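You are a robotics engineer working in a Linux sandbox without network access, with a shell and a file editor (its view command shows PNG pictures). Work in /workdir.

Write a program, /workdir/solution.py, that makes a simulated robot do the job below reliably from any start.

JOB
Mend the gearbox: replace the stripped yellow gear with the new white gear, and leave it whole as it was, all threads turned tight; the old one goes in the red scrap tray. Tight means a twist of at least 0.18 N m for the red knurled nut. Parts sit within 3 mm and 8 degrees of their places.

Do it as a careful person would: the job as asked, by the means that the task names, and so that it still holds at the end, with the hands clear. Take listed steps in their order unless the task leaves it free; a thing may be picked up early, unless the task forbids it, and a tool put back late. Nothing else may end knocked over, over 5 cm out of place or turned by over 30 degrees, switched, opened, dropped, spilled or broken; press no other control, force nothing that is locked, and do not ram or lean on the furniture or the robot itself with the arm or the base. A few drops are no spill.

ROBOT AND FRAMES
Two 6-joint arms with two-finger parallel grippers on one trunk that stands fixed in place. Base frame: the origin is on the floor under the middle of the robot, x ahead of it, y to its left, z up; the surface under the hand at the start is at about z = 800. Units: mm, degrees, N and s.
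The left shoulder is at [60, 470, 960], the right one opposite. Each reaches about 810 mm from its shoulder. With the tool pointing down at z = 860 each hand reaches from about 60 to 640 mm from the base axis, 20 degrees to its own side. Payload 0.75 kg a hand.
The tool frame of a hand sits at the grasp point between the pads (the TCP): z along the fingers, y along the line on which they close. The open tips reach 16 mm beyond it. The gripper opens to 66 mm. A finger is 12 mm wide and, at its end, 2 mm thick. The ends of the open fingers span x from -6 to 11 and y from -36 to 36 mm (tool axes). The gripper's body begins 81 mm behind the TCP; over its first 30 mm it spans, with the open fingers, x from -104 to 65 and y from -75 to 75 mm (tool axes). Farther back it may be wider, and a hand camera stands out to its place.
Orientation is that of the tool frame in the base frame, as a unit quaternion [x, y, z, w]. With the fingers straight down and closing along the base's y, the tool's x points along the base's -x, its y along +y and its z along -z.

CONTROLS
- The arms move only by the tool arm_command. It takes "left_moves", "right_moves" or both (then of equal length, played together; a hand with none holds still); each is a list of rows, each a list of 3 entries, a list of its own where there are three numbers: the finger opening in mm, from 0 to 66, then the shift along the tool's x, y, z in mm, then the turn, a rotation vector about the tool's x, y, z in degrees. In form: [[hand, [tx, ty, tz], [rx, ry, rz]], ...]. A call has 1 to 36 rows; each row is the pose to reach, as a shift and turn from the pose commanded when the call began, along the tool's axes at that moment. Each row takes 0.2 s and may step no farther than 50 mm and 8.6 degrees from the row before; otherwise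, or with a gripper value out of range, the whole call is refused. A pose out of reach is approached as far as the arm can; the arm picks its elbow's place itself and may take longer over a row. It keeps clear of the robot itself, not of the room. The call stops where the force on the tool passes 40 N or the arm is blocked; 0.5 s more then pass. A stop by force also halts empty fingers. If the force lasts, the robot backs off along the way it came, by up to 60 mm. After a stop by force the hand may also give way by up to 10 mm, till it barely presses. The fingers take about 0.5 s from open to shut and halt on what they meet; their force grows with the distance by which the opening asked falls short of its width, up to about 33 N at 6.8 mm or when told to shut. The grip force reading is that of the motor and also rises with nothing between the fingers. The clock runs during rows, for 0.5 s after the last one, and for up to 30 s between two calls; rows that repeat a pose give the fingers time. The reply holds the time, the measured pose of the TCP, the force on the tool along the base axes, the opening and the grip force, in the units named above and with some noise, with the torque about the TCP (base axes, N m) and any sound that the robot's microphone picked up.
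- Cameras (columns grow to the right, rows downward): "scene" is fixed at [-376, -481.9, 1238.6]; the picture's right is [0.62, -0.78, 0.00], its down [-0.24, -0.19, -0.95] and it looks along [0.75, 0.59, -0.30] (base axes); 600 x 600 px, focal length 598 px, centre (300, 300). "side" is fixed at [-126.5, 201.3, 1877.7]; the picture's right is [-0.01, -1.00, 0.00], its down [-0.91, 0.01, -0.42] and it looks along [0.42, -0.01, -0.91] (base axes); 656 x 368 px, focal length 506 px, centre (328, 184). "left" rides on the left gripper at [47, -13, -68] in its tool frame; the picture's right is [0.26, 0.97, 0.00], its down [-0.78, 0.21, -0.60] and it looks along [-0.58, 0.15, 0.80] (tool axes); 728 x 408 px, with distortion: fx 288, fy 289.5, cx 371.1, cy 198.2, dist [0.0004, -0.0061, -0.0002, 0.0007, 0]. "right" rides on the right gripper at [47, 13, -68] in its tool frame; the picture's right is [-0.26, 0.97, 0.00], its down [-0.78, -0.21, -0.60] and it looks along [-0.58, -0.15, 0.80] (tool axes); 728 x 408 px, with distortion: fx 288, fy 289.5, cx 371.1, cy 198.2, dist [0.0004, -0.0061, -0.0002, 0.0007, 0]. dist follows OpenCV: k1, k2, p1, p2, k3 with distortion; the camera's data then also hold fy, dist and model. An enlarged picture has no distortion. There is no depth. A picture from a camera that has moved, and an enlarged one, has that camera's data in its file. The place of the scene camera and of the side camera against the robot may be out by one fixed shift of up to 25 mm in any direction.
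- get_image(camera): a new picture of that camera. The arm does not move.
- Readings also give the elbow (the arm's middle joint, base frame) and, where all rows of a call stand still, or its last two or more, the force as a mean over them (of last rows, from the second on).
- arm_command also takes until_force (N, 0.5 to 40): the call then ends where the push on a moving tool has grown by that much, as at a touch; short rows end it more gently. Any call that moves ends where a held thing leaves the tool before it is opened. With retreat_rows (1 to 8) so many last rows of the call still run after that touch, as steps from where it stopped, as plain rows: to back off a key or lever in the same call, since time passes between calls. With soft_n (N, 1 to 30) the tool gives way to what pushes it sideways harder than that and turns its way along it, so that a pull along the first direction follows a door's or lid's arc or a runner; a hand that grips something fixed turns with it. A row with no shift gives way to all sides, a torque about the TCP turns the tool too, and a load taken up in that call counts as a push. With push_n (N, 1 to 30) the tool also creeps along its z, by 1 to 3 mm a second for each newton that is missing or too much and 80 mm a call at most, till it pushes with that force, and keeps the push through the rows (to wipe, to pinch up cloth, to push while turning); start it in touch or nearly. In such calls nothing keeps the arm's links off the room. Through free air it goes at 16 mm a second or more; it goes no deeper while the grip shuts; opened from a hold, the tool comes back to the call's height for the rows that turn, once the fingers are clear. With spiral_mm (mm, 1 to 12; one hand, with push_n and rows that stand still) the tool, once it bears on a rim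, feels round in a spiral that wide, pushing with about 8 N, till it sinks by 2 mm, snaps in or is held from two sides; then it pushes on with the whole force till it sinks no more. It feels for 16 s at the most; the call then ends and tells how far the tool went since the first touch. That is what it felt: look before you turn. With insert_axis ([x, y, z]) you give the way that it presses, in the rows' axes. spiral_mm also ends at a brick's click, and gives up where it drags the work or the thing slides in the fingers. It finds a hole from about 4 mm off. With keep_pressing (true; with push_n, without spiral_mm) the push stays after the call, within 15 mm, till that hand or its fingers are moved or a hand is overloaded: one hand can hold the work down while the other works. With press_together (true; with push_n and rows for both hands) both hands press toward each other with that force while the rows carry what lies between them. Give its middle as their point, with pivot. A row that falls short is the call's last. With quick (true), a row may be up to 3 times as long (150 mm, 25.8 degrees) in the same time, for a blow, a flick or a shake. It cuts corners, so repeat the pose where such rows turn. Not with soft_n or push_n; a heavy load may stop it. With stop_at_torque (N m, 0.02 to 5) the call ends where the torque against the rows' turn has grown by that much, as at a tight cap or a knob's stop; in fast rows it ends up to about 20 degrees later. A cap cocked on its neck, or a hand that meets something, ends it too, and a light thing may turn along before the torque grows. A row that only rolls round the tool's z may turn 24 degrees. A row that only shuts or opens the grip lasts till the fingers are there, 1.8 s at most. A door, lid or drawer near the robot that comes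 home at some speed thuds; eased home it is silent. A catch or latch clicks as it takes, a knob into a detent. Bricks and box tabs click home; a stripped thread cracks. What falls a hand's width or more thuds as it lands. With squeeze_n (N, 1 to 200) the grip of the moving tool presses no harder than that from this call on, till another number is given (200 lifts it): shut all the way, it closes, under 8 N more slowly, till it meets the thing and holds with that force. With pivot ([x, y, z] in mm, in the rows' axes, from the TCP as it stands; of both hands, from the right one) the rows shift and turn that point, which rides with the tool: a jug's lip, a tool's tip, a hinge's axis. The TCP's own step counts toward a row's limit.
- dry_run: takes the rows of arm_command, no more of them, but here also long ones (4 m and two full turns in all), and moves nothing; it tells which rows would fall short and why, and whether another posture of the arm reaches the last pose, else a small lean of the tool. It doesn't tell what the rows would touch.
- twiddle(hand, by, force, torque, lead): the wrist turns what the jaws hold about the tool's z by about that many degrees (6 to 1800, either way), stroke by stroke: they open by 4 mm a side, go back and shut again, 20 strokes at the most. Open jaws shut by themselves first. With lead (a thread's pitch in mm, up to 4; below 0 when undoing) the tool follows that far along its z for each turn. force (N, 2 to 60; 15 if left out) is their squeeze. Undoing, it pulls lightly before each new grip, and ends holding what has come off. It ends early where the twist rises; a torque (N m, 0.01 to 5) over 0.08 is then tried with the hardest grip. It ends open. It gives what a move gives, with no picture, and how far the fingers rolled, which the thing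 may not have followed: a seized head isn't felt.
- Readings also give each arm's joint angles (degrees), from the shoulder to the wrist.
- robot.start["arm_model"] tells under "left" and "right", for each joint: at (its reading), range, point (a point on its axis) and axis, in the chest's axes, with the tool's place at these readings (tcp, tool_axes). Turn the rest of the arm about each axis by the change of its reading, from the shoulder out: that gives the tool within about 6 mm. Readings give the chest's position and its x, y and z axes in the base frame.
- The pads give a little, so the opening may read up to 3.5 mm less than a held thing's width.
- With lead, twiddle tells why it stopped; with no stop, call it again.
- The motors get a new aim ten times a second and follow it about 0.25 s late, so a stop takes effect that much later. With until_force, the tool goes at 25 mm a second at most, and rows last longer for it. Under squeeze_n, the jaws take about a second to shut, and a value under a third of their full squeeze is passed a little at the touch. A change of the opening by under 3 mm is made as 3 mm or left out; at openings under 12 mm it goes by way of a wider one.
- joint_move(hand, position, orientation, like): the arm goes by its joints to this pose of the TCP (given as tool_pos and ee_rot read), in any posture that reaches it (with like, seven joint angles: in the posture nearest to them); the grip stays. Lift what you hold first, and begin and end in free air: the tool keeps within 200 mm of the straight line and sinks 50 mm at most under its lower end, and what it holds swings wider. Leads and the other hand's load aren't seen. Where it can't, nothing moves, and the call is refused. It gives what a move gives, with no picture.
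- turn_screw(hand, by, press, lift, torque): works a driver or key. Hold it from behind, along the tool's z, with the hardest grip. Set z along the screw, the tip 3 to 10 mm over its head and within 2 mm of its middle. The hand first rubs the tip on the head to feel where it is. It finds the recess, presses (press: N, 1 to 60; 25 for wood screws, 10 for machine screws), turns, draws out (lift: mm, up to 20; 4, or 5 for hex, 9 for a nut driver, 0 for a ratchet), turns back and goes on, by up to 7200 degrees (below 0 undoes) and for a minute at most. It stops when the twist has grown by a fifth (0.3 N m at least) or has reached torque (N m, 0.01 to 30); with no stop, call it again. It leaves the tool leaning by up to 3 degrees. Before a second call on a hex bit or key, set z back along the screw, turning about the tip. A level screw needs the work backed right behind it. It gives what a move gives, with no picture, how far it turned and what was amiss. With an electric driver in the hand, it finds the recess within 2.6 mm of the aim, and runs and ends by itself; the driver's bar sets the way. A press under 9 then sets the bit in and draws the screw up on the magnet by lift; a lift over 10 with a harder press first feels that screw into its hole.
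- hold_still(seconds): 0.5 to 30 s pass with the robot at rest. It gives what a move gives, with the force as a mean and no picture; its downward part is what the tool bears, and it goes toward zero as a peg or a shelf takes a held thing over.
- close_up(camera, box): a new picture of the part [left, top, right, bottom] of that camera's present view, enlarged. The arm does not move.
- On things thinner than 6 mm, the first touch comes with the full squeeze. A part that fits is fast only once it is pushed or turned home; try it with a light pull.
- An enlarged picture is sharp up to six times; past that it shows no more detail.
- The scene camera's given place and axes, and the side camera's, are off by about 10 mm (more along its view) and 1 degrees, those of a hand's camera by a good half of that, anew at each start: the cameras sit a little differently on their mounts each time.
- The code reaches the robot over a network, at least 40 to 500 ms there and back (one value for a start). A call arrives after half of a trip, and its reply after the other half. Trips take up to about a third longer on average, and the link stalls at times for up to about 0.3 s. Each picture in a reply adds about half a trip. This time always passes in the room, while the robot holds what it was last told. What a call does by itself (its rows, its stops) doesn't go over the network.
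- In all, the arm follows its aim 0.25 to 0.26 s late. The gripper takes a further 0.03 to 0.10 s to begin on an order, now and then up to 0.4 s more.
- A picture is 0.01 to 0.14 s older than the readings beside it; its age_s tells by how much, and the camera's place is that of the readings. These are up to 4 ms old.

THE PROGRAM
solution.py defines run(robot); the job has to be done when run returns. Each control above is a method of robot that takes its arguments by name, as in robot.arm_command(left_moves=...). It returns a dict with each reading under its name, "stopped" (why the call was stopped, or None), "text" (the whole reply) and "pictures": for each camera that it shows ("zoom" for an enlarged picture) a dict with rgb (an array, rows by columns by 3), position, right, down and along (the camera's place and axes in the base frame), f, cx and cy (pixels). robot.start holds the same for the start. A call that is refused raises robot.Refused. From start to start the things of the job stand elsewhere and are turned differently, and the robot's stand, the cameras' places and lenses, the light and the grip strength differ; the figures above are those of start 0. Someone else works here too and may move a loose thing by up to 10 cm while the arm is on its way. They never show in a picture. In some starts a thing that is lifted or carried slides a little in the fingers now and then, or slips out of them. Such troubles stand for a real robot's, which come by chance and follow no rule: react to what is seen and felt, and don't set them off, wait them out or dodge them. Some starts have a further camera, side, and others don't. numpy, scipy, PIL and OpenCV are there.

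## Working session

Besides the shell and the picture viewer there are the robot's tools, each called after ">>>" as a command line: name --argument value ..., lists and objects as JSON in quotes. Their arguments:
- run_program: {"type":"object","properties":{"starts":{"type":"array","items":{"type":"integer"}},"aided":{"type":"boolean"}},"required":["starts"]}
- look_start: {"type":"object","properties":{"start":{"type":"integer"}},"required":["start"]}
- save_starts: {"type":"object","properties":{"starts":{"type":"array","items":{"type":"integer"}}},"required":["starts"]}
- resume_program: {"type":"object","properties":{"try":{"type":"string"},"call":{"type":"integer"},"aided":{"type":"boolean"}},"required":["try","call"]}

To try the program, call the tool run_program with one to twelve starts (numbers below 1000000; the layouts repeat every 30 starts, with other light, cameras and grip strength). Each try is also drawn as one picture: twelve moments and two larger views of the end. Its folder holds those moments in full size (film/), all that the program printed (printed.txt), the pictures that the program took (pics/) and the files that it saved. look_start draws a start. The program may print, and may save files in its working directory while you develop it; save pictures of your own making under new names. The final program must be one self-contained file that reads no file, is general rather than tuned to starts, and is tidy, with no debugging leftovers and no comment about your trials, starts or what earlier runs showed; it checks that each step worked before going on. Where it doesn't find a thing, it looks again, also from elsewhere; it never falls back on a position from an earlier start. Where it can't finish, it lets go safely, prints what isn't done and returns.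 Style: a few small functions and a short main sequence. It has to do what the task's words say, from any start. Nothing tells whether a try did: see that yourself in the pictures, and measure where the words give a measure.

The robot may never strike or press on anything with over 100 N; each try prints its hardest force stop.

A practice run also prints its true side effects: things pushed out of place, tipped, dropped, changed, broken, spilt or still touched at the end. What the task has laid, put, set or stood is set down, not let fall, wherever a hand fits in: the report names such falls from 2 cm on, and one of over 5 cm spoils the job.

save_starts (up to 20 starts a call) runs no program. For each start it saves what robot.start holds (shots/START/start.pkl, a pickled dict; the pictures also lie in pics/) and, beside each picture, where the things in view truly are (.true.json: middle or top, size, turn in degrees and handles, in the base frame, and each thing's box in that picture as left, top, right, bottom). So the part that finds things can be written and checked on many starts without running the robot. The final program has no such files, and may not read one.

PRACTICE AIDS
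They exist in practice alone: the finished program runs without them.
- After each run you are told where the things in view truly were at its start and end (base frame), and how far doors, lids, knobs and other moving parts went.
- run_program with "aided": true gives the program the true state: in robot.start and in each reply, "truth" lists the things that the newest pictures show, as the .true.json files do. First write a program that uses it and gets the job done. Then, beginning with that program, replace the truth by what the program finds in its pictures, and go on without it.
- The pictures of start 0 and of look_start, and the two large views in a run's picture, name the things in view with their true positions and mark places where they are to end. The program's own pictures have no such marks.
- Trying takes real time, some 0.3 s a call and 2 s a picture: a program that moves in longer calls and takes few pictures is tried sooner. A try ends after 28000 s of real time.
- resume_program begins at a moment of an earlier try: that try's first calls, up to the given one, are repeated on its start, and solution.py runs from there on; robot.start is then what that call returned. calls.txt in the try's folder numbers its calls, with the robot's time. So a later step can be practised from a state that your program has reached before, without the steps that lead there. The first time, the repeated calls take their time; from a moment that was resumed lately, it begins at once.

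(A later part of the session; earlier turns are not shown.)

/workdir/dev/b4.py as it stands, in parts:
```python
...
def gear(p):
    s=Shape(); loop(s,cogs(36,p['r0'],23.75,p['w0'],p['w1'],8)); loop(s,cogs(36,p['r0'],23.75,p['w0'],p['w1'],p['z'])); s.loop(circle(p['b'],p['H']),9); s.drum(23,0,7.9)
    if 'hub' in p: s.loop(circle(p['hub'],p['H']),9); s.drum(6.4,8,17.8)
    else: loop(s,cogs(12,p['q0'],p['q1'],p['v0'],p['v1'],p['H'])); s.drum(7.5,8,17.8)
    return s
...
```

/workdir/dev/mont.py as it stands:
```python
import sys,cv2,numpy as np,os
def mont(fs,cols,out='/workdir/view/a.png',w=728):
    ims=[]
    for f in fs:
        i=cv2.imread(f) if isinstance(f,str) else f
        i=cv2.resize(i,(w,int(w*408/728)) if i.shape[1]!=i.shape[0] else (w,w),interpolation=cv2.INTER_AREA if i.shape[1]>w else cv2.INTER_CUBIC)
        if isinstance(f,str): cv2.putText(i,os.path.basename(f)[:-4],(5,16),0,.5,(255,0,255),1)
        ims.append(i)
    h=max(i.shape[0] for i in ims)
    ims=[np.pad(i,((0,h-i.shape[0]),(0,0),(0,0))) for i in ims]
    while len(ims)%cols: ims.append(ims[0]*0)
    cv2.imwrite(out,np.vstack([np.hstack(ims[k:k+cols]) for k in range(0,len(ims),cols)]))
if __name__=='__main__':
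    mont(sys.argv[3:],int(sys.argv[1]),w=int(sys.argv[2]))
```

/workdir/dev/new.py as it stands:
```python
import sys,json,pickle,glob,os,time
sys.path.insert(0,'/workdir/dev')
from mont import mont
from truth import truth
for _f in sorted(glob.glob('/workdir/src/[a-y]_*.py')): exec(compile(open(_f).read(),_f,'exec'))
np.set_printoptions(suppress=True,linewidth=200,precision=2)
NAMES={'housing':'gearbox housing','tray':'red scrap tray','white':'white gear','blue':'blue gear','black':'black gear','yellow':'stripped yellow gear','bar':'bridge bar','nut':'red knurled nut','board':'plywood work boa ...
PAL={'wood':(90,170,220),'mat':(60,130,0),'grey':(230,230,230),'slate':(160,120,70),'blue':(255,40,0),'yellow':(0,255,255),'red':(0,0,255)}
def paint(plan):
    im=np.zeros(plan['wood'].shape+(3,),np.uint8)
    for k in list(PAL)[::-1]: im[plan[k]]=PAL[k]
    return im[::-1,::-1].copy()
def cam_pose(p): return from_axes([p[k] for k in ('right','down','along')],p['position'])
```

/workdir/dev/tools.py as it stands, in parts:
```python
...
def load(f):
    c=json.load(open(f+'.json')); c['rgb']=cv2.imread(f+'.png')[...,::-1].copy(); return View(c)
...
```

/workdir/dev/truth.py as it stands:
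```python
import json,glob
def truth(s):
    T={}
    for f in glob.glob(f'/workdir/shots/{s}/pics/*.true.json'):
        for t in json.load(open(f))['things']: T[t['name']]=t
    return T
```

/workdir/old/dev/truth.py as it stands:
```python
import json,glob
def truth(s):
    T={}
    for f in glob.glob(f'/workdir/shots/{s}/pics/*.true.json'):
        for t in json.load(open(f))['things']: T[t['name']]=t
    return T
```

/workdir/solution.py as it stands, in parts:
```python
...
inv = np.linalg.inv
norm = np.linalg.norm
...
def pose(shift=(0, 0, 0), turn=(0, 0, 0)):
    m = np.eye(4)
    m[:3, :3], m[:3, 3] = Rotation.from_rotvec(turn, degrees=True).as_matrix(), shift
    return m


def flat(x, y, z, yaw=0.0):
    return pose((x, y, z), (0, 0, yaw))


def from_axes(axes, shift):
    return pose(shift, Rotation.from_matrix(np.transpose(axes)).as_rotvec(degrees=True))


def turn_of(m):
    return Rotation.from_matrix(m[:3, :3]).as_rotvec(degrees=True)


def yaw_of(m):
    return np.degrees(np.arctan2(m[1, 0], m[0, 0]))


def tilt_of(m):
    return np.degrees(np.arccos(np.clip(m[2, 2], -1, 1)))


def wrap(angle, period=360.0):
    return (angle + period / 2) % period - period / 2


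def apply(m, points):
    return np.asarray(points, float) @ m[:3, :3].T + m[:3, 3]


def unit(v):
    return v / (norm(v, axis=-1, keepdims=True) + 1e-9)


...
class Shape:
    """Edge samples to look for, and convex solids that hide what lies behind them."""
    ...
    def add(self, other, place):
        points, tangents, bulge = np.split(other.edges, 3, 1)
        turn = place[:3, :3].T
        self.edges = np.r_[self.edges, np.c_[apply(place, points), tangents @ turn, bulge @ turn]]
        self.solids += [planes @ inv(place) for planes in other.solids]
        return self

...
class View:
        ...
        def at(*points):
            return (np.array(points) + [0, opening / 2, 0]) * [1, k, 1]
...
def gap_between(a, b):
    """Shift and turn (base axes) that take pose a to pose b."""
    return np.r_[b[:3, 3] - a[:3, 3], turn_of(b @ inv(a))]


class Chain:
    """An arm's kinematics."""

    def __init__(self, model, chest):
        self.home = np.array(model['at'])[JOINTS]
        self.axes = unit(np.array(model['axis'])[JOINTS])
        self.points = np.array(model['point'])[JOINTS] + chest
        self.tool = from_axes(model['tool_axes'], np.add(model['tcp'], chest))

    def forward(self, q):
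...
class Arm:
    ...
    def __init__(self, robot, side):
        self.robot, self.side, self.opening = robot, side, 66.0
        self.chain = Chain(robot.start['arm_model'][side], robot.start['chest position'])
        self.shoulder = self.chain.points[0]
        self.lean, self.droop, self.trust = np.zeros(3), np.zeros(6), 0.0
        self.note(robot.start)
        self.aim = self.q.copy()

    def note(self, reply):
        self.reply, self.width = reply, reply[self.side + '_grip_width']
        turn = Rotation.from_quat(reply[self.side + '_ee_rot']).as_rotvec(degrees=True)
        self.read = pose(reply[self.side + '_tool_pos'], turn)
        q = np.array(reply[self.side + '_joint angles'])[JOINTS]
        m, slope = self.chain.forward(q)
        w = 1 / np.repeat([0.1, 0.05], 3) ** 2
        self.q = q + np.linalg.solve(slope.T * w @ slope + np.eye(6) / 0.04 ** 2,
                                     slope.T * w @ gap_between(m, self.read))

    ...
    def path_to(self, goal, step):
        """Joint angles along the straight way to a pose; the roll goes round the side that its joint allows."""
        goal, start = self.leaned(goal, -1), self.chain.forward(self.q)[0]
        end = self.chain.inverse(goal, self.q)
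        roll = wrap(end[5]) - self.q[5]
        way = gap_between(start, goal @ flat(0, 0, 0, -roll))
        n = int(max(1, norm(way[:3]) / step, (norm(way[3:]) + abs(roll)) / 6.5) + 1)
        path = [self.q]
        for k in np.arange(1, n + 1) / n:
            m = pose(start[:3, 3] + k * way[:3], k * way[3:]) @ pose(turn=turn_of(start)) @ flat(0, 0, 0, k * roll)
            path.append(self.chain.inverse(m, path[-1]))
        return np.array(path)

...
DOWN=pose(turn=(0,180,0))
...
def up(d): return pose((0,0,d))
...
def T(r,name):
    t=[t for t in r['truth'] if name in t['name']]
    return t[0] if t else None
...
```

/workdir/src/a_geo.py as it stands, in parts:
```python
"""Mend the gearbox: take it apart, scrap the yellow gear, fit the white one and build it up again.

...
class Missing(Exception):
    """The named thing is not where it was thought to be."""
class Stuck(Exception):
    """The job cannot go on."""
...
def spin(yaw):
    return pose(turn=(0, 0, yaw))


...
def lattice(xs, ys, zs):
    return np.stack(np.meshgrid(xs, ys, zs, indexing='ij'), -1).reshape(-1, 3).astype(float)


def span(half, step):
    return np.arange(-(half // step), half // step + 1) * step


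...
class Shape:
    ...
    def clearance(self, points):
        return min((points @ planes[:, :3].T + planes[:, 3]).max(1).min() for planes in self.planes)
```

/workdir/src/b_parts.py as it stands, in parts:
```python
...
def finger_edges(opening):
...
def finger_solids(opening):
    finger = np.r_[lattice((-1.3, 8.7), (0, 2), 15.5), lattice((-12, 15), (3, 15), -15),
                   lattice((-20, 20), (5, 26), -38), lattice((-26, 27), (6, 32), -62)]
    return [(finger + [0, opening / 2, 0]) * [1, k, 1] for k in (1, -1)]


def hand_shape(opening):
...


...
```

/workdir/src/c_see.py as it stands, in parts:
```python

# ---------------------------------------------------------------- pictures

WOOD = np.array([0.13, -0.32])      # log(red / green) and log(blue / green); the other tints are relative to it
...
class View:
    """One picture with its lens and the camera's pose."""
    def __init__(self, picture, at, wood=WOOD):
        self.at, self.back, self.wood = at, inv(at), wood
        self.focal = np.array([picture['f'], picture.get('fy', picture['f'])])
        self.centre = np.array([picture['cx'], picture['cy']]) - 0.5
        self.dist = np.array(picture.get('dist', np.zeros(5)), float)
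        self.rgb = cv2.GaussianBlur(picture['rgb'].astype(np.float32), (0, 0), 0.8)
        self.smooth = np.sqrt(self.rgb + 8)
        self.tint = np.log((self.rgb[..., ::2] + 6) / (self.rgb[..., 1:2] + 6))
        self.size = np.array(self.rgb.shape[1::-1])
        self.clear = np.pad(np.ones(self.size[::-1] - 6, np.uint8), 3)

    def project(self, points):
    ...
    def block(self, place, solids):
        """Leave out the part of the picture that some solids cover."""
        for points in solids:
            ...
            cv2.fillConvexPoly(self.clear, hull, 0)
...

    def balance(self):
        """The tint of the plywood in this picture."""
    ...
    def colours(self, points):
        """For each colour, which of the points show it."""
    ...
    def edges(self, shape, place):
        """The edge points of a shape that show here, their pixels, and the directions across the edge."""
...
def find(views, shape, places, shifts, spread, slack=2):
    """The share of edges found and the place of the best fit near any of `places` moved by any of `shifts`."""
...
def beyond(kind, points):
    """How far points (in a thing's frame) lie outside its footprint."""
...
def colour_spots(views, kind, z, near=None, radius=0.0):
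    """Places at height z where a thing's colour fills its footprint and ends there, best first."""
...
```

View /workdir/view/a.png

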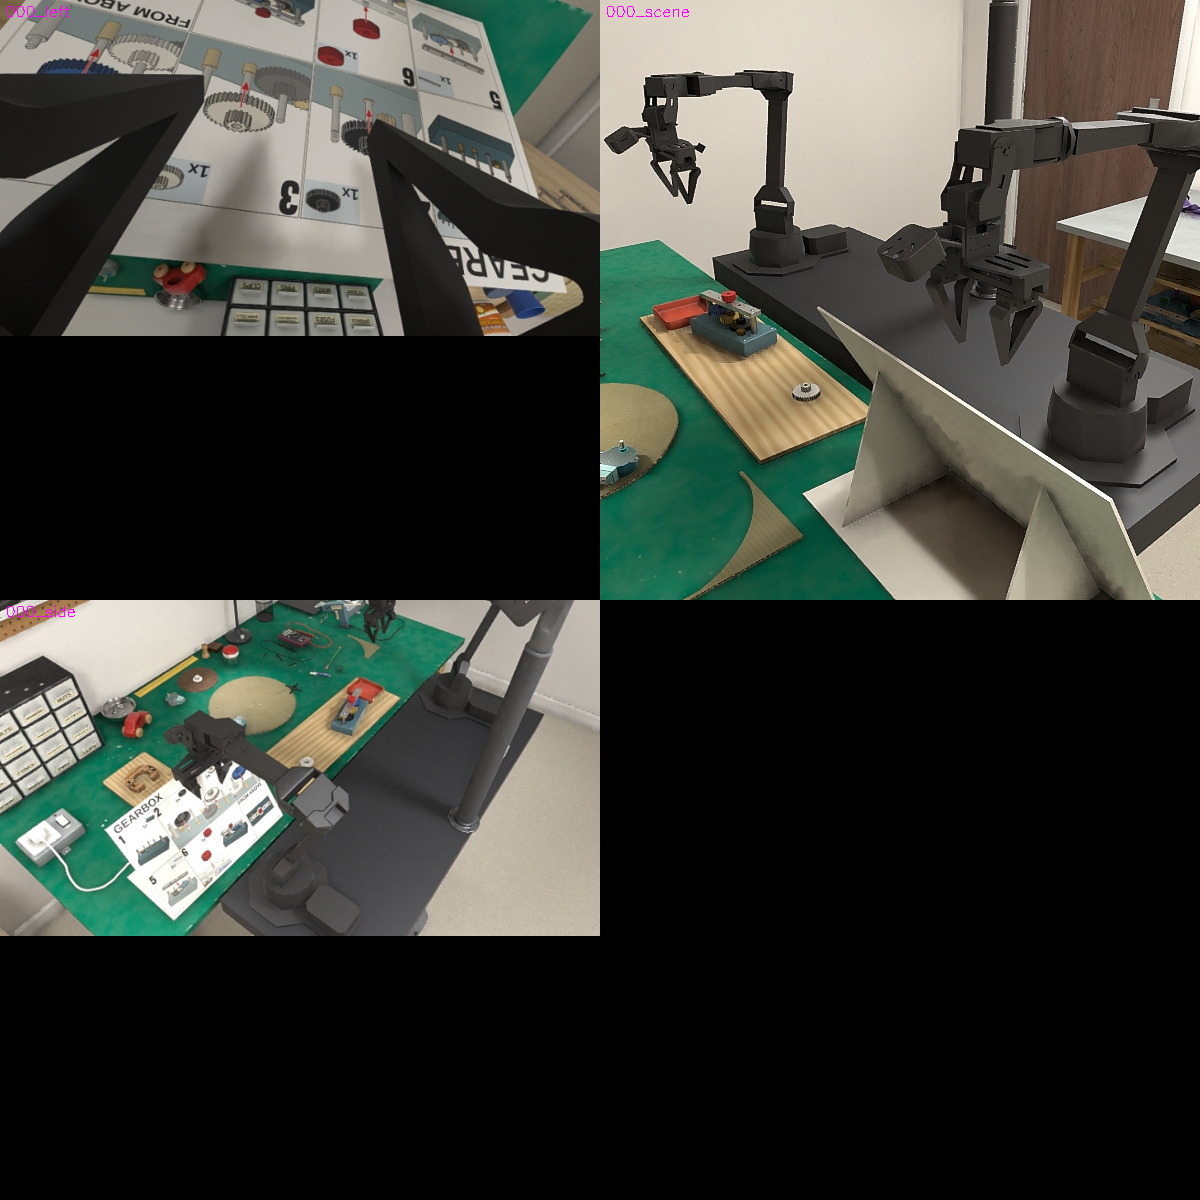

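```bash
cd /workdir && cat > src/d_arm.py <<'E'


# ---------------------------------------------------------------- arms

JOINTS = [0, 1, 3, 4, 5, 6]
PLAY = np.array([0.27, 0.55, 0.4, 0.2, 0.22, 0.2])      # how far a joint's aim must lead it before it moves
WRIST, STRETCH = 200.0, 602.0       # from the tool back to the wrist; the most from shoulder to wrist
TRAVEL_Z = 938.0


class Chain:
    """An arm's kinematics."""

    def __init__(self, model, chest):
        self.home = np.array(model['at'])[JOINTS]
        self.axes = unit(np.array(model['axis'])[JOINTS])
        self.points = np.array(model['point'])[JOINTS] + chest
        self.tool = from_axes(model['tool_axes'], np.add(model['tcp'], chest))

    def forward(self, q):
        """The tool's pose and how it changes with each joint."""
        m, axes, points = np.eye(4), [], []
        for axis, point, angle in zip(self.axes, self.points, q - self.home):
            axes.append(m[:3, :3] @ axis)
            points.append(apply(m, point))
            m = m @ pose(point, axis * angle) @ pose(-point)
        m = m @ self.tool
        return m, np.c_[np.radians(np.cross(axes, m[:3, 3] - np.array(points))), axes].T

    def inverse(self, goal, q):
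        q = np.array(q, float)
        for _ in range(40):
            m, slope = self.forward(q)
            step = np.linalg.solve(slope.T @ slope + 1e-3 * np.eye(6), slope.T @ gap_between(m, goal))
            q += step / max(1, np.abs(step).max() / 15)
            q[2] = max(q[2], 12)
            if np.abs(step).max() < 1e-3:
                break
        return q


class Arm:
    """One arm. Its joints have play and droop, and its hand leans and lies off from what the motors read."""

    def __init__(self, robot, side):
        self.robot, self.side, self.sign, self.opening = robot, side, 1 if side == 'left' else -1, 66.0
        self.chain = Chain(robot.start['arm_model'][side], robot.start['chest position'])
        self.shoulder = self.chain.points[1]
        self.lean, self.rise, self.droop, self.trust = np.zeros(3), 0.0, np.zeros(6), 0.0
        self.eye, self.wood, self.levelled = None, WOOD, False
        self.load, self.held = None, None       # the part in the fingers and its pose in the tool's frame
        self.note(robot.start)
        self.aim = self.q.copy()

    def note(self, reply):
        self.width, self.twist = reply[self.side + '_grip_width'], -reply[self.side + '_moment'][2]
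        turn = Rotation.from_quat(reply[self.side + '_ee_rot']).as_rotvec(degrees=True)
        self.read = pose(reply[self.side + '_tool_pos'], turn)
        q = np.array(reply[self.side + '_joint angles'])[JOINTS]
        m, slope = self.chain.forward(q)
        w = 1 / np.repeat([0.1, 0.05], 3) ** 2
        self.q = q + np.linalg.solve(slope.T * w @ slope + np.eye(6) / 0.04 ** 2, slope.T * w @ gap_between(m, self.read))

    def heading(self, m):
        """The direction from the shoulder to the wrist when the tool is at m."""
        x, y, _ = apply(m, (0, 0, -WRIST)) - self.shoulder
        return np.degrees(np.arctan2(y, x))

    def corrected(self, m, sign=1):
        lean = apply(spin(self.heading(m)), sign * self.lean)
        return pose(m[:3, 3] + (0, 0, sign * self.rise), lean) @ pose(turn=turn_of(m))

    @property
    def tool(self):
        return self.corrected(self.read)

    def level(self, housing):
        """Correct the hand's lean and height by a sight of the housing, which stands level on the board."""
        seen = inv(self.tool) @ housing
        self.lean += apply(spin(-self.heading(self.read)), np.degrees(np.cross(housing[:3, 2], (0, 0, 1))))
        self.rise += BOARD_Z - (self.tool @ seen)[2, 3]
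        self.levelled = True
        return self.tool @ seen

    def slack(self, m):
        """How much reach is left with the tool at m."""
        return STRETCH - norm(apply(self.corrected(m, -1), (0, 0, -WRIST)) - self.shoulder)

    def within_reach(self, m):
        while self.slack(m) < 2:
            m = pose(apply(spin(self.heading(m)), (-3, 0, 0))) @ m
        return m

    def command(self, rows, **options):
        """Play rows; tells whether they ran to their end."""
        reply = self.robot.arm_command(**{self.side + '_moves': rows}, **options)
        self.note(reply)
        if reply['stopped']:
            self.aim, self.trust = self.q.copy(), 0.0
        if self.load and self.width < KINDS[self.load].width - 6:
            lost, self.load = self.load, None
            raise Missing(lost)
        return not reply['stopped']

    def send(self, aims):
        for k in range(0, len(aims), 36):
            start = inv(self.chain.forward(self.aim)[0])
            rows = [start @ self.chain.forward(q)[0] for q in aims[k:k + 36]]
            self.aim = aims[k:k + 36][-1]
            if not self.command([[self.opening, m[:3, 3].tolist(), turn_of(m).tolist()] for m in rows]):
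                return False
        return True

    def path_to(self, goal, step):
        """Joint angles along the straight way to a pose; the roll goes round the side that its joint allows."""
        goal, start = self.corrected(goal, -1), self.chain.forward(self.q)[0]
        roll = np.clip(wrap(self.chain.inverse(goal, self.q)[5]), -172, 172) - self.q[5]
        way = gap_between(start, goal @ spin(-roll))
        n = int(max(1, norm(way[:3]) / step, (norm(way[3:]) + abs(roll)) / 6) + 1)
        path = [self.q]
        for k in np.arange(1, n + 1) / n:
            m = pose(start[:3, 3] + k * way[:3], k * way[3:]) @ pose(turn=turn_of(start)) @ spin(k * roll)
            path.append(self.chain.inverse(m, path[-1]))
        return np.array(path)

    def move(self, goal, step=25.0, free=True):
        """Go straight to a pose, each joint's aim leading it by its play. Moves in free air measure the droop."""
        path = self.path_to(goal, step)
        way = np.diff(path, axis=0)
        lead = PLAY * np.clip(way * len(way) / 0.06, -1, 1)
        aims = [path[0] + lead[0], *(path[1:] + lead), *[path[-1] + lead[-1]] * 2, path[-1]]
        done = self.send([q + self.droop for q in aims])
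        if done and free:
            self.trust = min(self.trust * np.exp(-np.abs(path[-1] - path[0])[:3].max() / 15) + 1, 3)
            self.droop += (np.abs(self.q - path[0]) > 0.05) * (path[-1] - self.q).clip(-2, 2) / (self.trust + 0.25)
        return done

    def settle(self, goal, within, tries=4):
        for _ in range(tries):
            self.move(goal, 8)
            if norm(gap_between(self.tool, goal)[:3] * [1, 1, 0.7]) < within:
                break

    def travel(self, goal):
        """Up over the things on the bench, across, and down."""
        z = max(TRAVEL_Z, self.tool[2, 3], goal[2, 3])
        ways = [self.tool, goal] if norm(gap_between(self.tool, goal) * [1, 1, 0, 1, 1, 1]) > 15 else []
        for m in [up(z - m[2, 3]) @ m for m in ways] + [goal]:
            m = self.within_reach(m)
            if norm(gap_between(self.tool, m)) > 8 and not any(self.move(m) for _ in range(3)):
                raise Stuck(f'the {self.side} arm is blocked')

    def overview(self, pitch, y=170):
        """A high pose on the arm's own side whose picture's rows run along the bench."""
        return flat(250, self.sign * y, 1070, self.sign * 15) @ pose(turn=(0, -pitch, 0)) @ DOWN

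    def facing(self, place, distance, yaw=0):
        """A pose from which the camera sees a place past the fingers, from as nearly overhead as the arm reaches."""
        outward = spin(self.heading(place @ DOWN))
        for swing in range(0, 60, 5):
            m = (pose(place[:3, 3]) @ outward @ pose(turn=(0, -swing, 0)) @ inv(outward) @ spin(yaw + self.sign * 15)
                 @ DOWN @ pose((0.22 * distance, 0, -distance)) @ pose(-self.eye[:3, 3]))
            if self.slack(m) > 15:
                break
        return m

    def rest(self):
        self.travel(flat(220, self.sign * 380, 1110) @ DOWN)

    def grip(self, opening):
        self.opening = opening
        self.command([[opening, [0, 0, 0], [0, 0, 0]]] * 2)

    def release(self):
        name, self.load = self.load, None
        self.grip(KINDS[name].width + 19)
        return self.tool @ self.held

    def roll(self, angle, step=23.0, **options):
        n = int(abs(angle) / step) + 1
        self.aim = self.aim + [0, 0, 0, 0, 0, angle]
        return self.command([[self.opening, [0, 0, 0], [0, 0, angle * k / n]] for k in range(1, n + 1)], **options)

    def picture(self):
        return self.robot.get_image(camera=self.side)['pictures'][self.side]

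    def calibrate(self):
        """Find where the camera truly sits, from the fingers in its picture, and how it shows the plywood."""
        for pitch in (10, 25, -5):
            self.travel(self.overview(pitch))
            picture = self.picture()
            view = View(picture, from_axes([picture[k] for k in ('right', 'down', 'along')], picture['position']))
            shifts = lattice(span(16, 1.4), span(12, 1.4), span(18, 2)) @ view.at[:3, :3].T
            share, tool = find([view], finger_edges(self.width), [self.read], shifts, (8, 0.3, 0.3), 3)
            if share > 0.8:
                self.eye, self.wood = inv(tool) @ view.at, view.balance()
                return
        raise Stuck(f'the {self.side} camera does not show its fingers')

    def view(self, picture):
        return View(picture, self.tool @ self.eye, self.wood).block(self.tool, finger_solids(self.width))

    def close_up(self, view, shape, place):
        pixels = view.project(apply(place, shape.edges[:, :3]))
        box = np.r_[(pixels.min(0) - 22).clip(0, view.size - 40), (pixels.max(0) + 22).clip(40, view.size)]
        return self.view(self.robot.close_up(camera=self.side, box=box.astype(int).tolist())['pictures']['zoom'])

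    def look(self, viewpoint=None):
        """A picture, with the fingers and what they hold left out; it also shows how that lies in them now."""
        if viewpoint is not None:
            self.travel(viewpoint)
        view = self.view(self.picture())
        if self.load:
            kind, guess = KINDS[self.load], self.tool @ self.held
            share, place = measure(self, view, kind, guess, lattice(span(4, 1), span(4, 1), span(4, 1)), 4)
            self.held = inv(self.tool) @ place
            view.block(place, kind.shape.solids)
        return view


def measure(arm, view, kind, guess, shifts, tilt):
    """Fit a part near a guess, with an enlarged picture too if it is round; a round part keeps the guess's yaw."""
    views = [view, arm.close_up(view, kind.shape, guess)] if kind.pitch else [view]
    yaws = np.arange(0, kind.pitch, 2.5) if kind.pitch else span(4, 2)
    share, place = find(views, kind.shape, [guess @ spin(yaw) for yaw in yaws], shifts, (6, tilt, 5))
    return share, place @ spin(-yaw_of(inv(guess) @ place) if kind.pitch else 0)
E
cat > src/e_job.py <<'E'


# ---------------------------------------------------------------- the bench and finding things on it

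class Bench:
    """Where the things were last seen."""

    def __init__(self, robot):
        self.arms = [Arm(robot, 'left'), Arm(robot, 'right')]
        self.loose = {}
        self.mounted = {name: KINDS[name].seat for name in ('black', 'yellow', 'blue', 'bar', 'nut')}
        self.board, self.ends = None, []      # ends: how far the free mat goes on beyond the board, either way
        self.blocked = np.zeros((0, 3))       # spots that turned out not to be free

    def place(self, name):
        return self.loose['housing'] @ self.mounted[name] if name in self.mounted else self.loose[name]

    def holder(self):
        return next((arm for arm in self.arms if arm.load), None)

    def call(self, arm):
        """Make room for an arm."""
        for other in self.arms:
            if other is not arm:
                other.rest()
        return arm

    def gearbox(self):
        shape = Shape().add(KINDS['housing'].shape, np.eye(4))
        for name, place in self.mounted.items():
            part = KINDS[name].shape
            shape.add(part if name == 'bar' else Shape(*part.solids), place)
        return shape

    def obstacles(self, but):
        """Points on all that a hand or a part must keep clear of."""
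        points = [apply(self.place(name), KINDS[name].shape.edges[::3, :3])
                  for name in [*self.loose, *self.mounted] if name != but]
        wall = lattice(self.ends, span(120, 15), np.arange(0, 280, 15))
        return np.concatenate(points + [apply(self.board, wall), self.blocked])

    def ground(self, place):
        """The height of the board or the mat under a place."""
        return BOARD_Z - BOARD_THICKNESS * (beyond(KINDS['board'], apply(inv(self.board), place[:3, 3])) > 0)


def nearest_yaw(spot, kind, last):
    """A colour spot turned, as far as the thing's symmetry allows, like the thing's last place."""
    return spot @ spin(180 * round(wrap(yaw_of(last) - yaw_of(spot)) / 180) if not kind.pitch else yaw_of(last))


def sight_housing(bench, arm, view, guess, half):
    """Fit the gearbox near a guess and level the arm by it."""
    shifts = lattice(span(half, max(1, half / 8)), span(half, max(1, half / 8)), span(0.7 * half, 3))
    spread = (10, 1 if arm.levelled else 4, 4)
    share, place = find([view], bench.gearbox(), [guess @ spin(y) for y in span(half / 2, 2)], shifts, spread)
    if share < 0.5:
        return False
    place = arm.level(place)
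    bench.loose['housing'] = flat(*apply(place, (0, 0, 70))[:2], BOARD_Z, yaw_of(place))
    return True


def sight(bench, arm, view, name, near, radius):
    """Find a thing that stands within a radius of a place, by its colour and then by its edges."""
    kind = KINDS[name]
    for score, spot in colour_spots([view], kind, near[2, 3], near, radius):
        spot = nearest_yaw(spot, kind, near)
        if name == 'housing':
            if sight_housing(bench, arm, view, spot, 16):
                return True
        elif name == 'tray':
            if score > 0.95:
                bench.loose[name] = spot
                return True
        else:
            share, place = measure(arm, view, kind, spot, lattice(span(6, 1), span(6, 1), span(9, 3)), 2)
            if share > 0.5:
                bench.loose[name] = flat(*place[:3, 3], yaw_of(place))
                return True
    return False


def facing_blue(view, spot):
    """A colour spot of the housing, turned so that its x axis points to the blue gear."""
    blue = [view.colours(apply(spot, lattice(x + span(25, 2), span(30, 2), 58)))['blue'].sum() for x in (35, -35)]
    return spot @ spin(180 * (blue[1] > blue[0]))


def hunt(bench, name, arms=None):
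    """Look for a thing from more and more viewpoints, and go and make sure of what looks like it."""
    kind, last = KINDS[name], bench.loose.get(name)
    arms = arms or [bench.holder()] * bool(bench.holder()) or sorted(bench.arms, key=lambda arm: -arm.slack(last @ DOWN))
    for arm in arms:
        viewpoints = [arm.facing(last, 290, yaw) for yaw in (0, -50 * arm.sign)] if arm.levelled else []
        for viewpoint in viewpoints + [arm.overview(pitch, y) for y in (170, 20) for pitch in (10, 28, -5)]:
            view = bench.call(arm).look(viewpoint)
            for _, spot in colour_spots([view], kind, BOARD_Z, last, 200):
                spot = facing_blue(view, spot) if last is None else nearest_yaw(spot, kind, last)
                closer = arm.look(arm.facing(up(20) @ spot, 250 if name == 'tray' else 200))
                if sight(bench, arm, closer, name, spot, 50):
                    return
    raise Stuck(f'the {name} cannot be found')


def free_ends(views, board):
    """How far along the board's axis the mat is clear across the board's whole width."""
    ends = []
    for way in (-1, 1):
        for reach in range(320, 700, 10):
            line = apply(board, lattice(way * reach, span(85, 5), -BOARD_THICKNESS))
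            if np.any([view.colours(line)['mat'] for view in views], 0).mean() < 0.85:
                break
        ends.append(way * (reach - 5))
    return ends


def survey(bench):
    """Calibrate both arms and map the board with what stands on it."""
    views = []
    for arm in bench.arms:
        bench.call(arm).calibrate()
        hunt(bench, 'housing', [arm])
        views += [arm.look(arm.overview(pitch)) for pitch in (28, 10, -5)]
    boards = colour_spots(views, KINDS['board'], BOARD_Z, bench.place('housing'), 320)
    if not boards:
        raise Stuck('the board cannot be found')
    bench.board = boards[0][1]
    bench.ends = free_ends(views, bench.board)
    for name in ('tray', 'white'):
        spots = [spot for view in views for spot in colour_spots([view], KINDS[name], BOARD_Z, bench.board, 380)]
        score, bench.loose[name] = max(spots, key=lambda spot: spot[0], default=(0, bench.board))
        if score < 1:
            hunt(bench, name)


# ---------------------------------------------------------------- choosing hands, grips and spots

Goal = namedtuple('Goal', 'what place')       # what: 'seat', 'tray' or 'ground'


def headroom(bench, name, place):
    """How far the hand must be able to lift a part from a place."""
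    above = (inv(bench.place('housing')) @ place)[:3, 3]
    return max(96 - above[2], 15) if norm(above[:2]) < 40 else 30


def best_turn(bench, arm, name, place, grip, obstacles):
    """The cost and the tool pose of the best way to hold a part at a place; a round part may be turned at will."""
    kind, best = KINDS[name], (np.inf, None)
    hand, lift = hand_shape(kind.width + 19), up(headroom(bench, name, place))
    for yaw in range(0, 360, 15) if kind.pitch else (0,):
        tool = place @ spin(yaw) @ grip
        slack, roll = arm.slack(lift @ tool), abs(wrap(yaw_of(tool @ DOWN) - arm.heading(tool)))
        if slack > 1 and roll < 165 and slack < 350:
            room = hand.clearance(apply(inv(tool), obstacles))
            cost = 100 / (room - 3) + 40 / min(slack, 40) + tilt_of(tool @ DOWN) / 4 + (roll / 100) ** 2
            best = min(best, (cost, tool), key=lambda b: b[0]) if room > 5 else best
    return best


def ways_to_hold(bench, name, place, obstacles):
    """Cost, arm, grip and tool pose for each arm and grip that can have a part at a place."""
    ways = [(*best_turn(bench, arm, name, place, grip, obstacles), arm, grip)
            for arm in bench.arms for grip in KINDS[name].grips]
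    return [way for way in ways if way[0] < np.inf]


def ways_to_start(bench, name, obstacles):
    arm = bench.holder()
    return [(0, arm.tool, arm, inv(arm.held))] if arm else ways_to_hold(bench, name, bench.place(name), obstacles)


def route(bench, name, ways, place, obstacles):
    """The cheapest of some ways to hold a part that also serves at another place: cost, tool pose and arm."""
    routes = [(cost + best_turn(bench, arm, name, place, grip, obstacles)[0], tool, arm) for cost, tool, arm, grip in ways]
    return min(routes, key=lambda r: r[0], default=(np.inf, None, None))


def free_spots(bench, name, obstacles):
    """Places where a part would lie flat and apart from the other things, nearest to the housing first."""
    kind, spots = KINDS[name], []
    length, width, _ = kind.size
    yaw = 180 * round(wrap(yaw_of(bench.place('housing')) - yaw_of(bench.board)) / 180)
    for x, y, _ in lattice(np.arange(*bench.ends, 15), span(100 - width - 16, 15), 0):
        spot = bench.board @ flat(x, y, 0, yaw)
        spot[2, 3] = bench.ground(spot)
        if abs(abs(x) - 300) > length + 14 and beyond(kind, apply(inv(spot), obstacles)).min() > 24:
            spots.append(spot)
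    return sorted(spots, key=lambda spot: norm(spot[:2, 3] - bench.place('housing')[:2, 3]))


def ground_goal(bench, name, onward=None):
    """A good spot to put a part on; with `onward`, one from which a hand can take it on to there."""
    obstacles = bench.obstacles(name)
    starts = ways_to_start(bench, name, obstacles)
    ends = ways_to_hold(bench, name, onward, obstacles) if onward is not None else []
    best, tried = (np.inf, None), 0
    for spot in free_spots(bench, name, obstacles):
        cost = route(bench, name, starts, spot, obstacles)[0] + norm(spot[:2, 3] - bench.place('housing')[:2, 3]) / 60
        if onward is not None and cost < np.inf:
            cost += route(bench, name, ends, spot, obstacles)[0]
        best, tried = min(best, (cost, spot), key=lambda b: b[0]), tried + (cost < np.inf)
        if tried > 60:
            break
    if best[1] is None:
        raise Stuck(f'no hand can bring the {name} to a free spot')
    return Goal('ground', best[1])


# ---------------------------------------------------------------- handling parts

def lookout(arm, tool, z):
    """A pose over a tool pose from which the camera sees what lies under it, past a held bar too."""
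    m = tool @ pose((15, -28 * arm.sign * (arm.load == 'bar'), 0))
    return up(z - m[2, 3]) @ m


def check_housing(bench, arm, tool):
    """Look down on the gearbox from over a tool pose and measure it anew."""
    view = arm.look(lookout(arm, tool, TRAVEL_Z))
    last = bench.place('housing')
    if not (sight_housing(bench, arm, view, last, 5) or sight(bench, arm, view, 'housing', last, 130)):
        raise Missing('housing')
    if norm(gap_between(last, bench.place('housing'))) > 25:
        raise Missing(None)
    return arm.view(view.picture)


def check_mounted(bench, arm, name, tool):
    """Measure how high a part sits on its shaft."""
    kind = KINDS[name]
    view = check_housing(bench, arm, tool)
    guess = bench.place('housing') @ kind.seat
    shifts = lattice(span(2, 1), span(2, 1), np.arange(-2, kind.tips[0] - kind.seat[2, 3] + 3, 1.5))
    share, place = measure(arm, view, kind, guess, shifts, 2)
    if share < 0.4:
        bench.mounted.pop(name, None)
        bench.loose[name] = guess
        raise Missing(name)
    bench.mounted[name] = inv(bench.place('housing')) @ place
    return gap_between(guess, place)


def reach_round(bench, arm, name, tool):
    """Bring the open fingers round a part, looking on the way; `tool` is the grip on it where it was last seen."""
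    grip = inv(bench.place(name)) @ tool
    arm.opening = KINDS[name].width + 19
    if name in bench.mounted:
        check_housing(bench, arm, tool)
    else:
        for z in (TRAVEL_Z, tool[2, 3] + 35):
            last = bench.place(name)
            if not sight(bench, arm, arm.look(up(z - (last @ grip)[2, 3]) @ last @ grip), name, last, 130):
                raise Missing(name)
            if norm(gap_between(last, bench.place(name))) > 25:
                raise Missing(None)
    tool = bench.place(name) @ grip
    arm.settle(arm.within_reach(up(min(20, headroom(bench, name, bench.place(name)))) @ tool), 2.5, 2)
    arm.settle(tool, 1.3)


def take(bench, arm, name, tool):
    """Grip a part and lift it clear."""
    reach_round(bench, bench.call(arm), name, tool)
    place = bench.place(name)
    arm.grip(0)
    if abs(arm.width - KINDS[name].width) > 4:
        arm.grip(KINDS[name].width + 19)
        raise Missing(None)
    arm.load, arm.held = name, inv(arm.tool) @ place
    bench.mounted.pop(name, None)
    bench.loose[name] = place
    arm.move(up(headroom(bench, name, place)) @ arm.tool, 5, free=False)


def holding_pose(bench, arm, place):
    tool = best_turn(bench, arm, arm.load, place, inv(arm.held), bench.obstacles(arm.load))[1]
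    if tool is None:
        raise Missing(None)
    return tool


def set_down(bench, arm, goal):
    """Put the held part on the board, the mat or the tray's floor, and see that it lies there."""
    name, kind = arm.load, KINDS[arm.load]
    tool = holding_pose(bench, arm, goal.place)
    place = tool @ arm.held
    view = arm.look(lookout(arm, tool, TRAVEL_Z))
    under = lattice(span(100, 3), span(100, 3), 0)
    seen = {k: v.sum() for k, v in view.colours(apply(place, under[beyond(kind, under) < 8])).items()}
    if (seen['red'] if goal.what == 'tray' else max(seen['wood'], seen['mat'])) < 0.9 * sum(seen.values()):
        if goal.what == 'tray':
            raise Missing('tray')
        bench.blocked = np.r_[bench.blocked, [place[:3, 3]]]
        raise Missing(None)
    tool = place @ inv(arm.held)
    arm.travel(up(28) @ tool)
    arm.move(up(-4) @ tool, 4, free=False)
    bench.loose[name] = place = up(goal.place[2, 3] - (arm.tool @ arm.held)[2, 3]) @ arm.release()
    arm.move(up(35) @ arm.tool, 8)
    if not sight(bench, arm, arm.look(), name, place, 40):
        raise Missing(name)


def feel_onto(arm, seat, tip):
    """Touch down on a shaft's tip till the held part's bore slips over it; `seat` is the part's pose at that height."""
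    bias = np.zeros(2)
    for k in range(10):
        probe = bias + (k > 3) * 1.2 * np.array([np.cos(2.4 * k), np.sin(2.4 * k)])
        arm.move(pose((*probe, -tip - 2)) @ seat @ inv(arm.held), 1.5, free=False)
        off = gap_between(seat, arm.tool @ arm.held)
        if off[2] < -tip:
            return True
        bias = (bias - 0.5 * (off[:2] - probe + bias)).clip(-4, 4)
    return False


def slip_on(bench, arm, goal):
    """Put the held part over its shaft, down to its seat or its thread."""
    name, kind = arm.load, KINDS[arm.load]
    tool = holding_pose(bench, arm, goal.place)
    turn = inv(goal.place) @ tool @ arm.held
    check_housing(bench, arm, tool)
    seat = bench.place('housing') @ kind.seat @ turn
    tips = [up(tip - kind.seat[2, 3]) @ seat for tip in kind.tips]
    arm.move(up(9) @ tips[0] @ inv(arm.held), 10)
    arm.settle(up(4) @ tips[0] @ inv(arm.held), 1.2, 3)
    if not all(feel_onto(arm, tip, 1 if name == 'nut' else 2) for tip in tips):
        arm.move(up(10) @ tips[0] @ inv(arm.held), 4, free=False)
        raise Missing(None)
    off = gap_between(seat, arm.tool @ arm.held)
    lowest = NUT_FREE - kind.seat[2, 3] if name == 'nut' else 0
    arm.move(pose((*off[:2] / 2, lowest - 3)) @ seat @ inv(arm.held), 4, free=False)
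    arm.release()
    arm.move(up(headroom(bench, name, seat)) @ tool, 8)
    del bench.loose[name]
    bench.mounted[name] = kind.seat
    off = check_mounted(bench, arm, name, tool)
    if norm(off[:2]) > 1.5 or off[2] > lowest + 1.5:
        raise Missing(None)


def goal_of(bench, name, what):
    if what == 'seat':
        return Goal(what, bench.place('housing') @ KINDS[name].seat)
    return Goal(what, up(TRAY_FLOOR) @ bench.place('tray')) if what == 'tray' else ground_goal(bench, name)


def carry(bench, name, what):
    """Carry a part to its goal, or else to a spot from which the other hand can; tells whether it is there."""
    goal, obstacles = goal_of(bench, name, what), bench.obstacles(name)
    starts = ways_to_start(bench, name, obstacles)
    if route(bench, name, starts, goal.place, obstacles)[0] == np.inf:
        goal = ground_goal(bench, name, goal.place)
    _, tool, arm = route(bench, name, starts, goal.place, obstacles)
    if not arm.load:
        take(bench, arm, name, tool)
    if goal.what == 'seat':
        slip_on(bench, arm, goal_of(bench, name, 'seat'))
    else:
        set_down(bench, arm, goal)
    return goal.what == what


def persist(bench, attempt, *args):
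    """Repeat an attempt till it works, looking for whatever goes missing."""
    for _ in range(12):
        try:
            if attempt(bench, *args):
                return
        except Missing as missing:
            if missing.args[0]:
                hunt(bench, missing.args[0])
    raise Stuck('it does not work, try after try')


# ---------------------------------------------------------------- the nut

STROKE = 280.0


def hand_on_nut(bench):
    """Measure how far the nut stands over its seat, and bring the open fingers round it."""
    seat = bench.place('housing') @ KINDS['nut'].seat
    ways = ways_to_hold(bench, 'nut', seat, bench.obstacles('nut'))
    if not ways:
        raise Stuck('no hand reaches the nut')
    _, tool, arm, _ = min(ways, key=lambda way: way[0])
    grip, arm.opening = inv(seat) @ tool, 38
    height = check_mounted(bench, bench.call(arm), 'nut', tool)[2]
    return arm, height, bench.place('housing') @ KINDS['nut'].seat @ grip


def stroke(arm, angle, step=23.0, **options):
    """Go back with open fingers, grip the nut and turn it; tells whether it turned all the way."""
    arm.grip(38)
    arm.roll(-np.sign(angle) * STROKE / 2 - arm.q[5])
    arm.grip(0)
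    if abs(arm.width - KINDS['nut'].width) > 4:
        arm.grip(45)
        raise Missing(None)
    return arm.roll(angle, step, **options)


def unscrew(bench):
    arm, height, tool = hand_on_nut(bench)
    thread = NUT_FREE - KINDS['nut'].seat[2, 3] - height
    if thread < 1 and bench.undone:
        return True
    arm.move(up(12) @ tool, 10)
    arm.settle(tool, 1.0, 6)
    for _ in range(int(thread / NUT_LEAD * 360 / STROKE + 2)):
        stroke(arm, -STROKE)
    arm.grip(45)
    bench.undone = True
    return False


def tighten(bench):
    """Run the nut down till it bears, then turn on in small steps till the twist has grown enough."""
    arm, height, tool = hand_on_nut(bench)
    if height < 1 and bench.tight:
        return True
    arm.move(up(12) @ tool, 10)
    arm.settle(tool, 1.0, 6)
    loose = []
    for _ in range(int(height / NUT_LEAD * 360 / STROKE + 4)):
        if stroke(arm, STROKE, 8, stop_at_torque=0.12):
            loose.append(arm.twist)
            continue
        for _ in range(8):
            arm.roll(3)
            bench.tight = arm.twist - min(loose, default=0.1) > 0.3
            if bench.tight:
                break
        if bench.tight:
            break
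    arm.grip(45)
    return False


# ---------------------------------------------------------------- the job

def let_go(bench):
    """Set down what is still held and take the hands away."""
    for action in (lambda: bench.holder() and persist(bench, carry, bench.holder().load, 'ground'),
                   *[arm.rest for arm in bench.arms]):
        try:
            action()
        except (Stuck, Missing, bench.arms[0].robot.Refused) as error:
            print('could not clear away:', error)


def run(robot):
    bench = Bench(robot)
    bench.undone = bench.tight = False
    steps = [('find the parts', lambda b: survey(b) or True), ('undo the nut', unscrew),
             ('put the nut aside', carry, 'nut', 'ground'), ('put the bar aside', carry, 'bar', 'ground'),
             ('put the blue gear aside', carry, 'blue', 'ground'), ('scrap the yellow gear', carry, 'yellow', 'tray'),
             ('fit the white gear', carry, 'white', 'seat'), ('refit the blue gear', carry, 'blue', 'seat'),
             ('refit the bar', carry, 'bar', 'seat'), ('put the nut on', carry, 'nut', 'seat'), ('tighten the nut', tighten)]
    for k, (text, *step) in enumerate(steps):
        try:
            persist(bench, *step)
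            print('done:', text)
        except (Stuck, robot.Refused) as error:
            print(f'stopped: {error}. Not done:', '; '.join(text for text, *_ in steps[k:]))
            break
    let_go(bench)
E
sed -i 's/        self.at, self.back, self.wood = at, inv(at), wood/        self.picture, self.at, self.back, self.wood = picture, at, inv(at), wood/' src/c_see.py
cat > src/z_debug.py <<'E'


# ---------------------------------------------------------------- DEBUG (dev builds only)
import pickle, time, traceback
np.set_printoptions(suppress=True, precision=1, linewidth=220)
TRUE_NAMES = {'housing':'gearbox housing','tray':'red scrap tray','white':'white gear','blue':'blue gear','black':'black gear','yellow':'stripped yellow gear','bar':'bridge bar','nut':'red knurled nut'}
DBG = {'calls': [], 'truth': {}, 'depth': 0, 'bench': None, 'hook': None}
def P(m): return '(%.1f %.1f %.1f y%.1f t%.1f)' % (*m[:3, 3], yaw_of(m), min(tilt_of(m), 180 - tilt_of(m)))
def log(*a): print('%3d' % len(DBG['calls']), ' ' * DBG['depth'], *a)
def true_of(name):
    t = DBG['truth'].get(TRUE_NAMES.get(name))
    return '' if not t else 'T(%d %d %d y%d t%d @%d)' % (*t['centre'][:2], t['foot_top_z'][0], t['yaw'], t['tilt'], t['call'])
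class Recorder:
    def __init__(self, robot):
        self.robot, self.start, self.Refused = robot, robot.start, robot.Refused
    def __getattr__(self, name):
        def call(**kw):
            r = getattr(self.robot, name)(**kw)
            DBG['calls'].append((name, kw, {**r, 'pictures': {c: {k: v for k, v in p.items() if k != 'rgb'} for c, p in (r.get('pictures') or {}).items()}}))
            DBG['last'] = r
            for t in r.get('truth') or []: DBG['truth'][t['name']] = {**t, 'call': len(DBG['calls'])}
            if r.get('stopped'): log('STOPPED', str(r['stopped'])[:150])
            return r
        return call
def traced(owner, name, before=None, after=None):
    f = owner[name] if isinstance(owner, dict) else getattr(owner, name)
    def g(*a, **k):
        if before: log(name, before(*a, **k)); DBG['depth'] += 1
        try: r = f(*a, **k)
        except Missing as e:
            if before: log('MISSING', e.args, [x.lineno for x in traceback.extract_tb(e.__traceback__) if x.name != 'g'])
            raise
        finally: DBG['depth'] -= bool(before)
        if after: log(name, '->', after(r, *a, **k))
        return r
    owner.__setitem__(name, g) if isinstance(owner, dict) else setattr(owner, name, g)
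G = globals()
def name_of(shape): return next((n for n, k in KINDS.items() if k.shape is shape and n not in ('black', 'yellow')), 'box')
def _found(r, views, shape, places, *a, **k):
    if DBG['hook']: DBG['hook'](views, shape, r)
    return '%s %.2f %s d%s' % (name_of(shape), r[0], P(r[1]), gap_between(places[len(places) // 2], r[1])[:3])
def force(arm):
    r = next(c[2] for c in DBG['calls'][::-1] if c[0] == 'arm_command')
    return 'F%s M%.2f w%.1f' % (np.array(r[arm.side + '_wrist_force']), arm.twist, arm.width)
traced(G, 'find', after=_found)
traced(G, 'colour_spots', after=lambda r, views, kind, *a: kind.colour + ' ' + ' '.join('%.2f%s' % (s, np.int32([*m[:2, 3], yaw_of(m)])) for s, m in r))
traced(G, 'hunt', lambda b, name, *a: name, lambda r, b, name, *a: P(b.place(name)) + true_of(name))
traced(G, 'survey', after=lambda r, b: 'board %s ends %s' % (P(b.board), b.ends) + ''.join(' %s %s%s' % (n, P(m), true_of(n)) for n, m in b.loose.items()))
traced(G, 'take', lambda b, arm, name, tool: '%s %s tool %s %s' % (name, arm.side, P(tool), true_of(name)), lambda r, b, arm, name, tool: force(arm))
traced(G, 'reach_round', after=lambda r, b, arm, name, tool: 'part %s tool %s %s' % (P(b.place(name)), P(arm.tool), true_of(name)))
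traced(G, 'set_down', lambda b, arm, goal: '%s %s %s' % (arm.load, goal.what, P(goal.place)))
traced(G, 'slip_on', lambda b, arm, goal: arm.load)
traced(G, 'check_mounted', after=lambda r, b, arm, name, tool: '%s %s %s %s' % (name, r, true_of(name), true_of('housing')))
traced(G, 'feel_onto', lambda arm, seat, tip: DBG.update(seat=seat) or 'off %s' % gap_between(seat, arm.tool @ arm.held), lambda r, *a: DBG.update(seat=None) or r)
traced(Arm, 'level', after=lambda r, arm, h: '%s lean %s rise %.1f' % (arm.side, arm.lean, arm.rise))
traced(Arm, 'release', after=lambda r, arm: P(r))
_move, _roll, _look = Arm.move, Arm.roll, Arm.look
def move(arm, goal, step=25.0, free=True):
    q0 = arm.q.copy(); p = arm.path_to(goal, step); r = _move(arm, goal, step, free); e = gap_between(arm.tool, goal)
    DBG.setdefault('moves', []).append((arm.side, q0, p[-2], p[-1], arm.q.copy(), arm.droop.copy(), len(p), free, e))
    if DBG.get('seat') is not None: log('touch', gap_between(DBG['seat'], arm.tool @ arm.held), force(arm))
    elif not free or norm(e[:3]) > 10: log('move err', -e, force(arm), 'slack %.0f' % arm.slack(goal))
    return r
def roll(arm, angle, step=23.0, **o):
    r = _roll(arm, angle, step, **o)
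    if arm.opening == 0: log('roll %.0f j5 %.1f' % (angle, arm.q[5]), P(arm.tool), force(arm))
    return r
def look(arm, *a):
    h = arm.held; r = _look(arm, *a)
    if arm.load: log('held', arm.load, P(arm.held), 'change', gap_between(h, arm.held))
    return r
Arm.move, Arm.roll, Arm.look = move, roll, look
_run = run
def run(robot):
    t0 = time.time()
    try: _run(Recorder(robot))
    finally:
        print('calls', len(DBG['calls']), 'pictures', sum(c[0] != 'arm_command' for c in DBG['calls']), 'real %.0f s' % (time.time() - t0), 'cpu %.0f' % time.process_time())
        if not DBG['hook']: pickle.dump(({k: v for k, v in robot.start.items() if k != 'pictures'}, DBG['calls'], DBG.get('moves')), open('record.pkl', 'wb'))
E
cat > mk.sh <<'E'
cd /workdir
if [ "$1" = final ]; then cat src/[a-y]_*.py > solution.py; else cat src/*.py > solution.py; fi
python3 -m py_compile solution.py && wc -l solution.py
E
sh mk.sh
cat > dev/d3.py <<'E'
# plan-only test on all layouts
from new import *
class R: pass
for s in map(int,sys.argv[1:]) if sys.argv[1:] else range(30):
    r=R(); r.start=pickle.load(open(f'/workdir/shots/{s}/start.pkl','rb')); T=truth(s); b=Bench(r); t0=time.time()
    f=lambda n:flat(*T[NAMES[n]]['centre'][:2],809,T[NAMES[n]]['yaw'])
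    b.board=f('board'); b.ends=[-325,600]; b.loose={n:f(n) for n in ('housing','tray','white')}; o='%2d'%s
    try:
      for name,what in (('nut','ground'),('bar','ground'),('blue','ground'),('yellow','tray'),('white','seat'),('blue','seat'),('bar','seat'),('nut','seat')):
        for k in range(3):
            goal,ob=goal_of(b,name,what),b.obstacles(name); st=ways_to_start(b,name,ob)
            if route(b,name,st,goal.place,ob)[0]==np.inf: goal=ground_goal(b,name,goal.place)
            c,tool,arm=route(b,name,st,goal.place,ob)
            o+=' |%s%s %s%.0f l%.0f'%(name[:3],'(%d,%d)'%tuple(goal.place[:2,3]) if goal.what=='ground' else '',arm.side[0].upper(),c,tilt_of(tool@DOWN))
            b.mounted.pop(name,None); b.loose.pop(name,None)
            if goal.what=='seat': b.mounted[name]=KINDS[name].seat
            else: b.loose[name]=goal.place
            if goal.what==what: break
    except Stuck as e: o+=' STUCK %s'%e
    print(o,'%.0fs'%(time.time()-t0),flush=True)
E
timeout 550 python3 dev/d3.py 0 2 4 13 20 22 24 27 29
```

```text
1213 solution.py
 0 |nut(312,-364) R16 l0 |bar(432,-394) R16 l0 |blu(312,25) R14 l0 |yel R21 l0 |whi L32 l20 |blu R14 l0 |bar R16 l0 |nut R16 l0 12s
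 2 |nut(279,46) R19 l0 |bar(388,-490) R16 l0 |blu(274,-224) R13 l0 |yel R21 l0 |whi R31 l20 |blu R13 l0 |bar R16 l0 |nut R19 l0 12s
 4 |nut(362,-5) R18 l0 |bar(366,-140) R21 l0 |blu(378,-484) R12 l0 |yel R21 l0 |whi R27 l15 |blu R12 l0 |bar R21 l0 |nut R18 l0 13s
13 |nut(279,2) L18 l0 |bar(274,317) L16 l0 |blu(378,349) L14 l0 |yel L36 l15 |whi L18 l0 |blu L14 l0 |bar L16 l0 |nut L18 l0 17s
20 |nut(317,192) L21 l0 |bar(417,-375) R28 l0 |blu(341,-346) R12 l0 |yel R27 l5 |whi L22 l5 |blu R12 l0 |bar R28 l0 |nut L21 l0 14s
22 |nut(318,-290) R17 l0 |bar(335,-424) R16 l0 |blu(423,-258) R12 l0 |yel R21 l0 |whi L27 l15 |blu R12 l0 |bar R16 l0 |nut R17 l0 11s
24 |nut(361,-367) R17 l0 |bar(481,-399) R16 l0 |blu(486,-115) R16 l0 |yel R21 l0 |whi L42 l20 |blu R16 l0 |bar R16 l0 |nut R17 l0 11s
27 |nut(302,-354) R17 l0 |bar(420,-405) R16 l0 |blu(433,-150) R17 l0 |yel R21 l0 |whi R23 l10 |blu R17 l0 |bar R16 l0 |nut R17 l0 13s
29 |nut(398,149) L19 l0 |bar(293,-361) R16 l0 |blu(307,179) L19 l10 |yel R21 l0 |whi L22 l5 |blu L19 l10 |bar R16 l0 |nut L19 l0 17s
```

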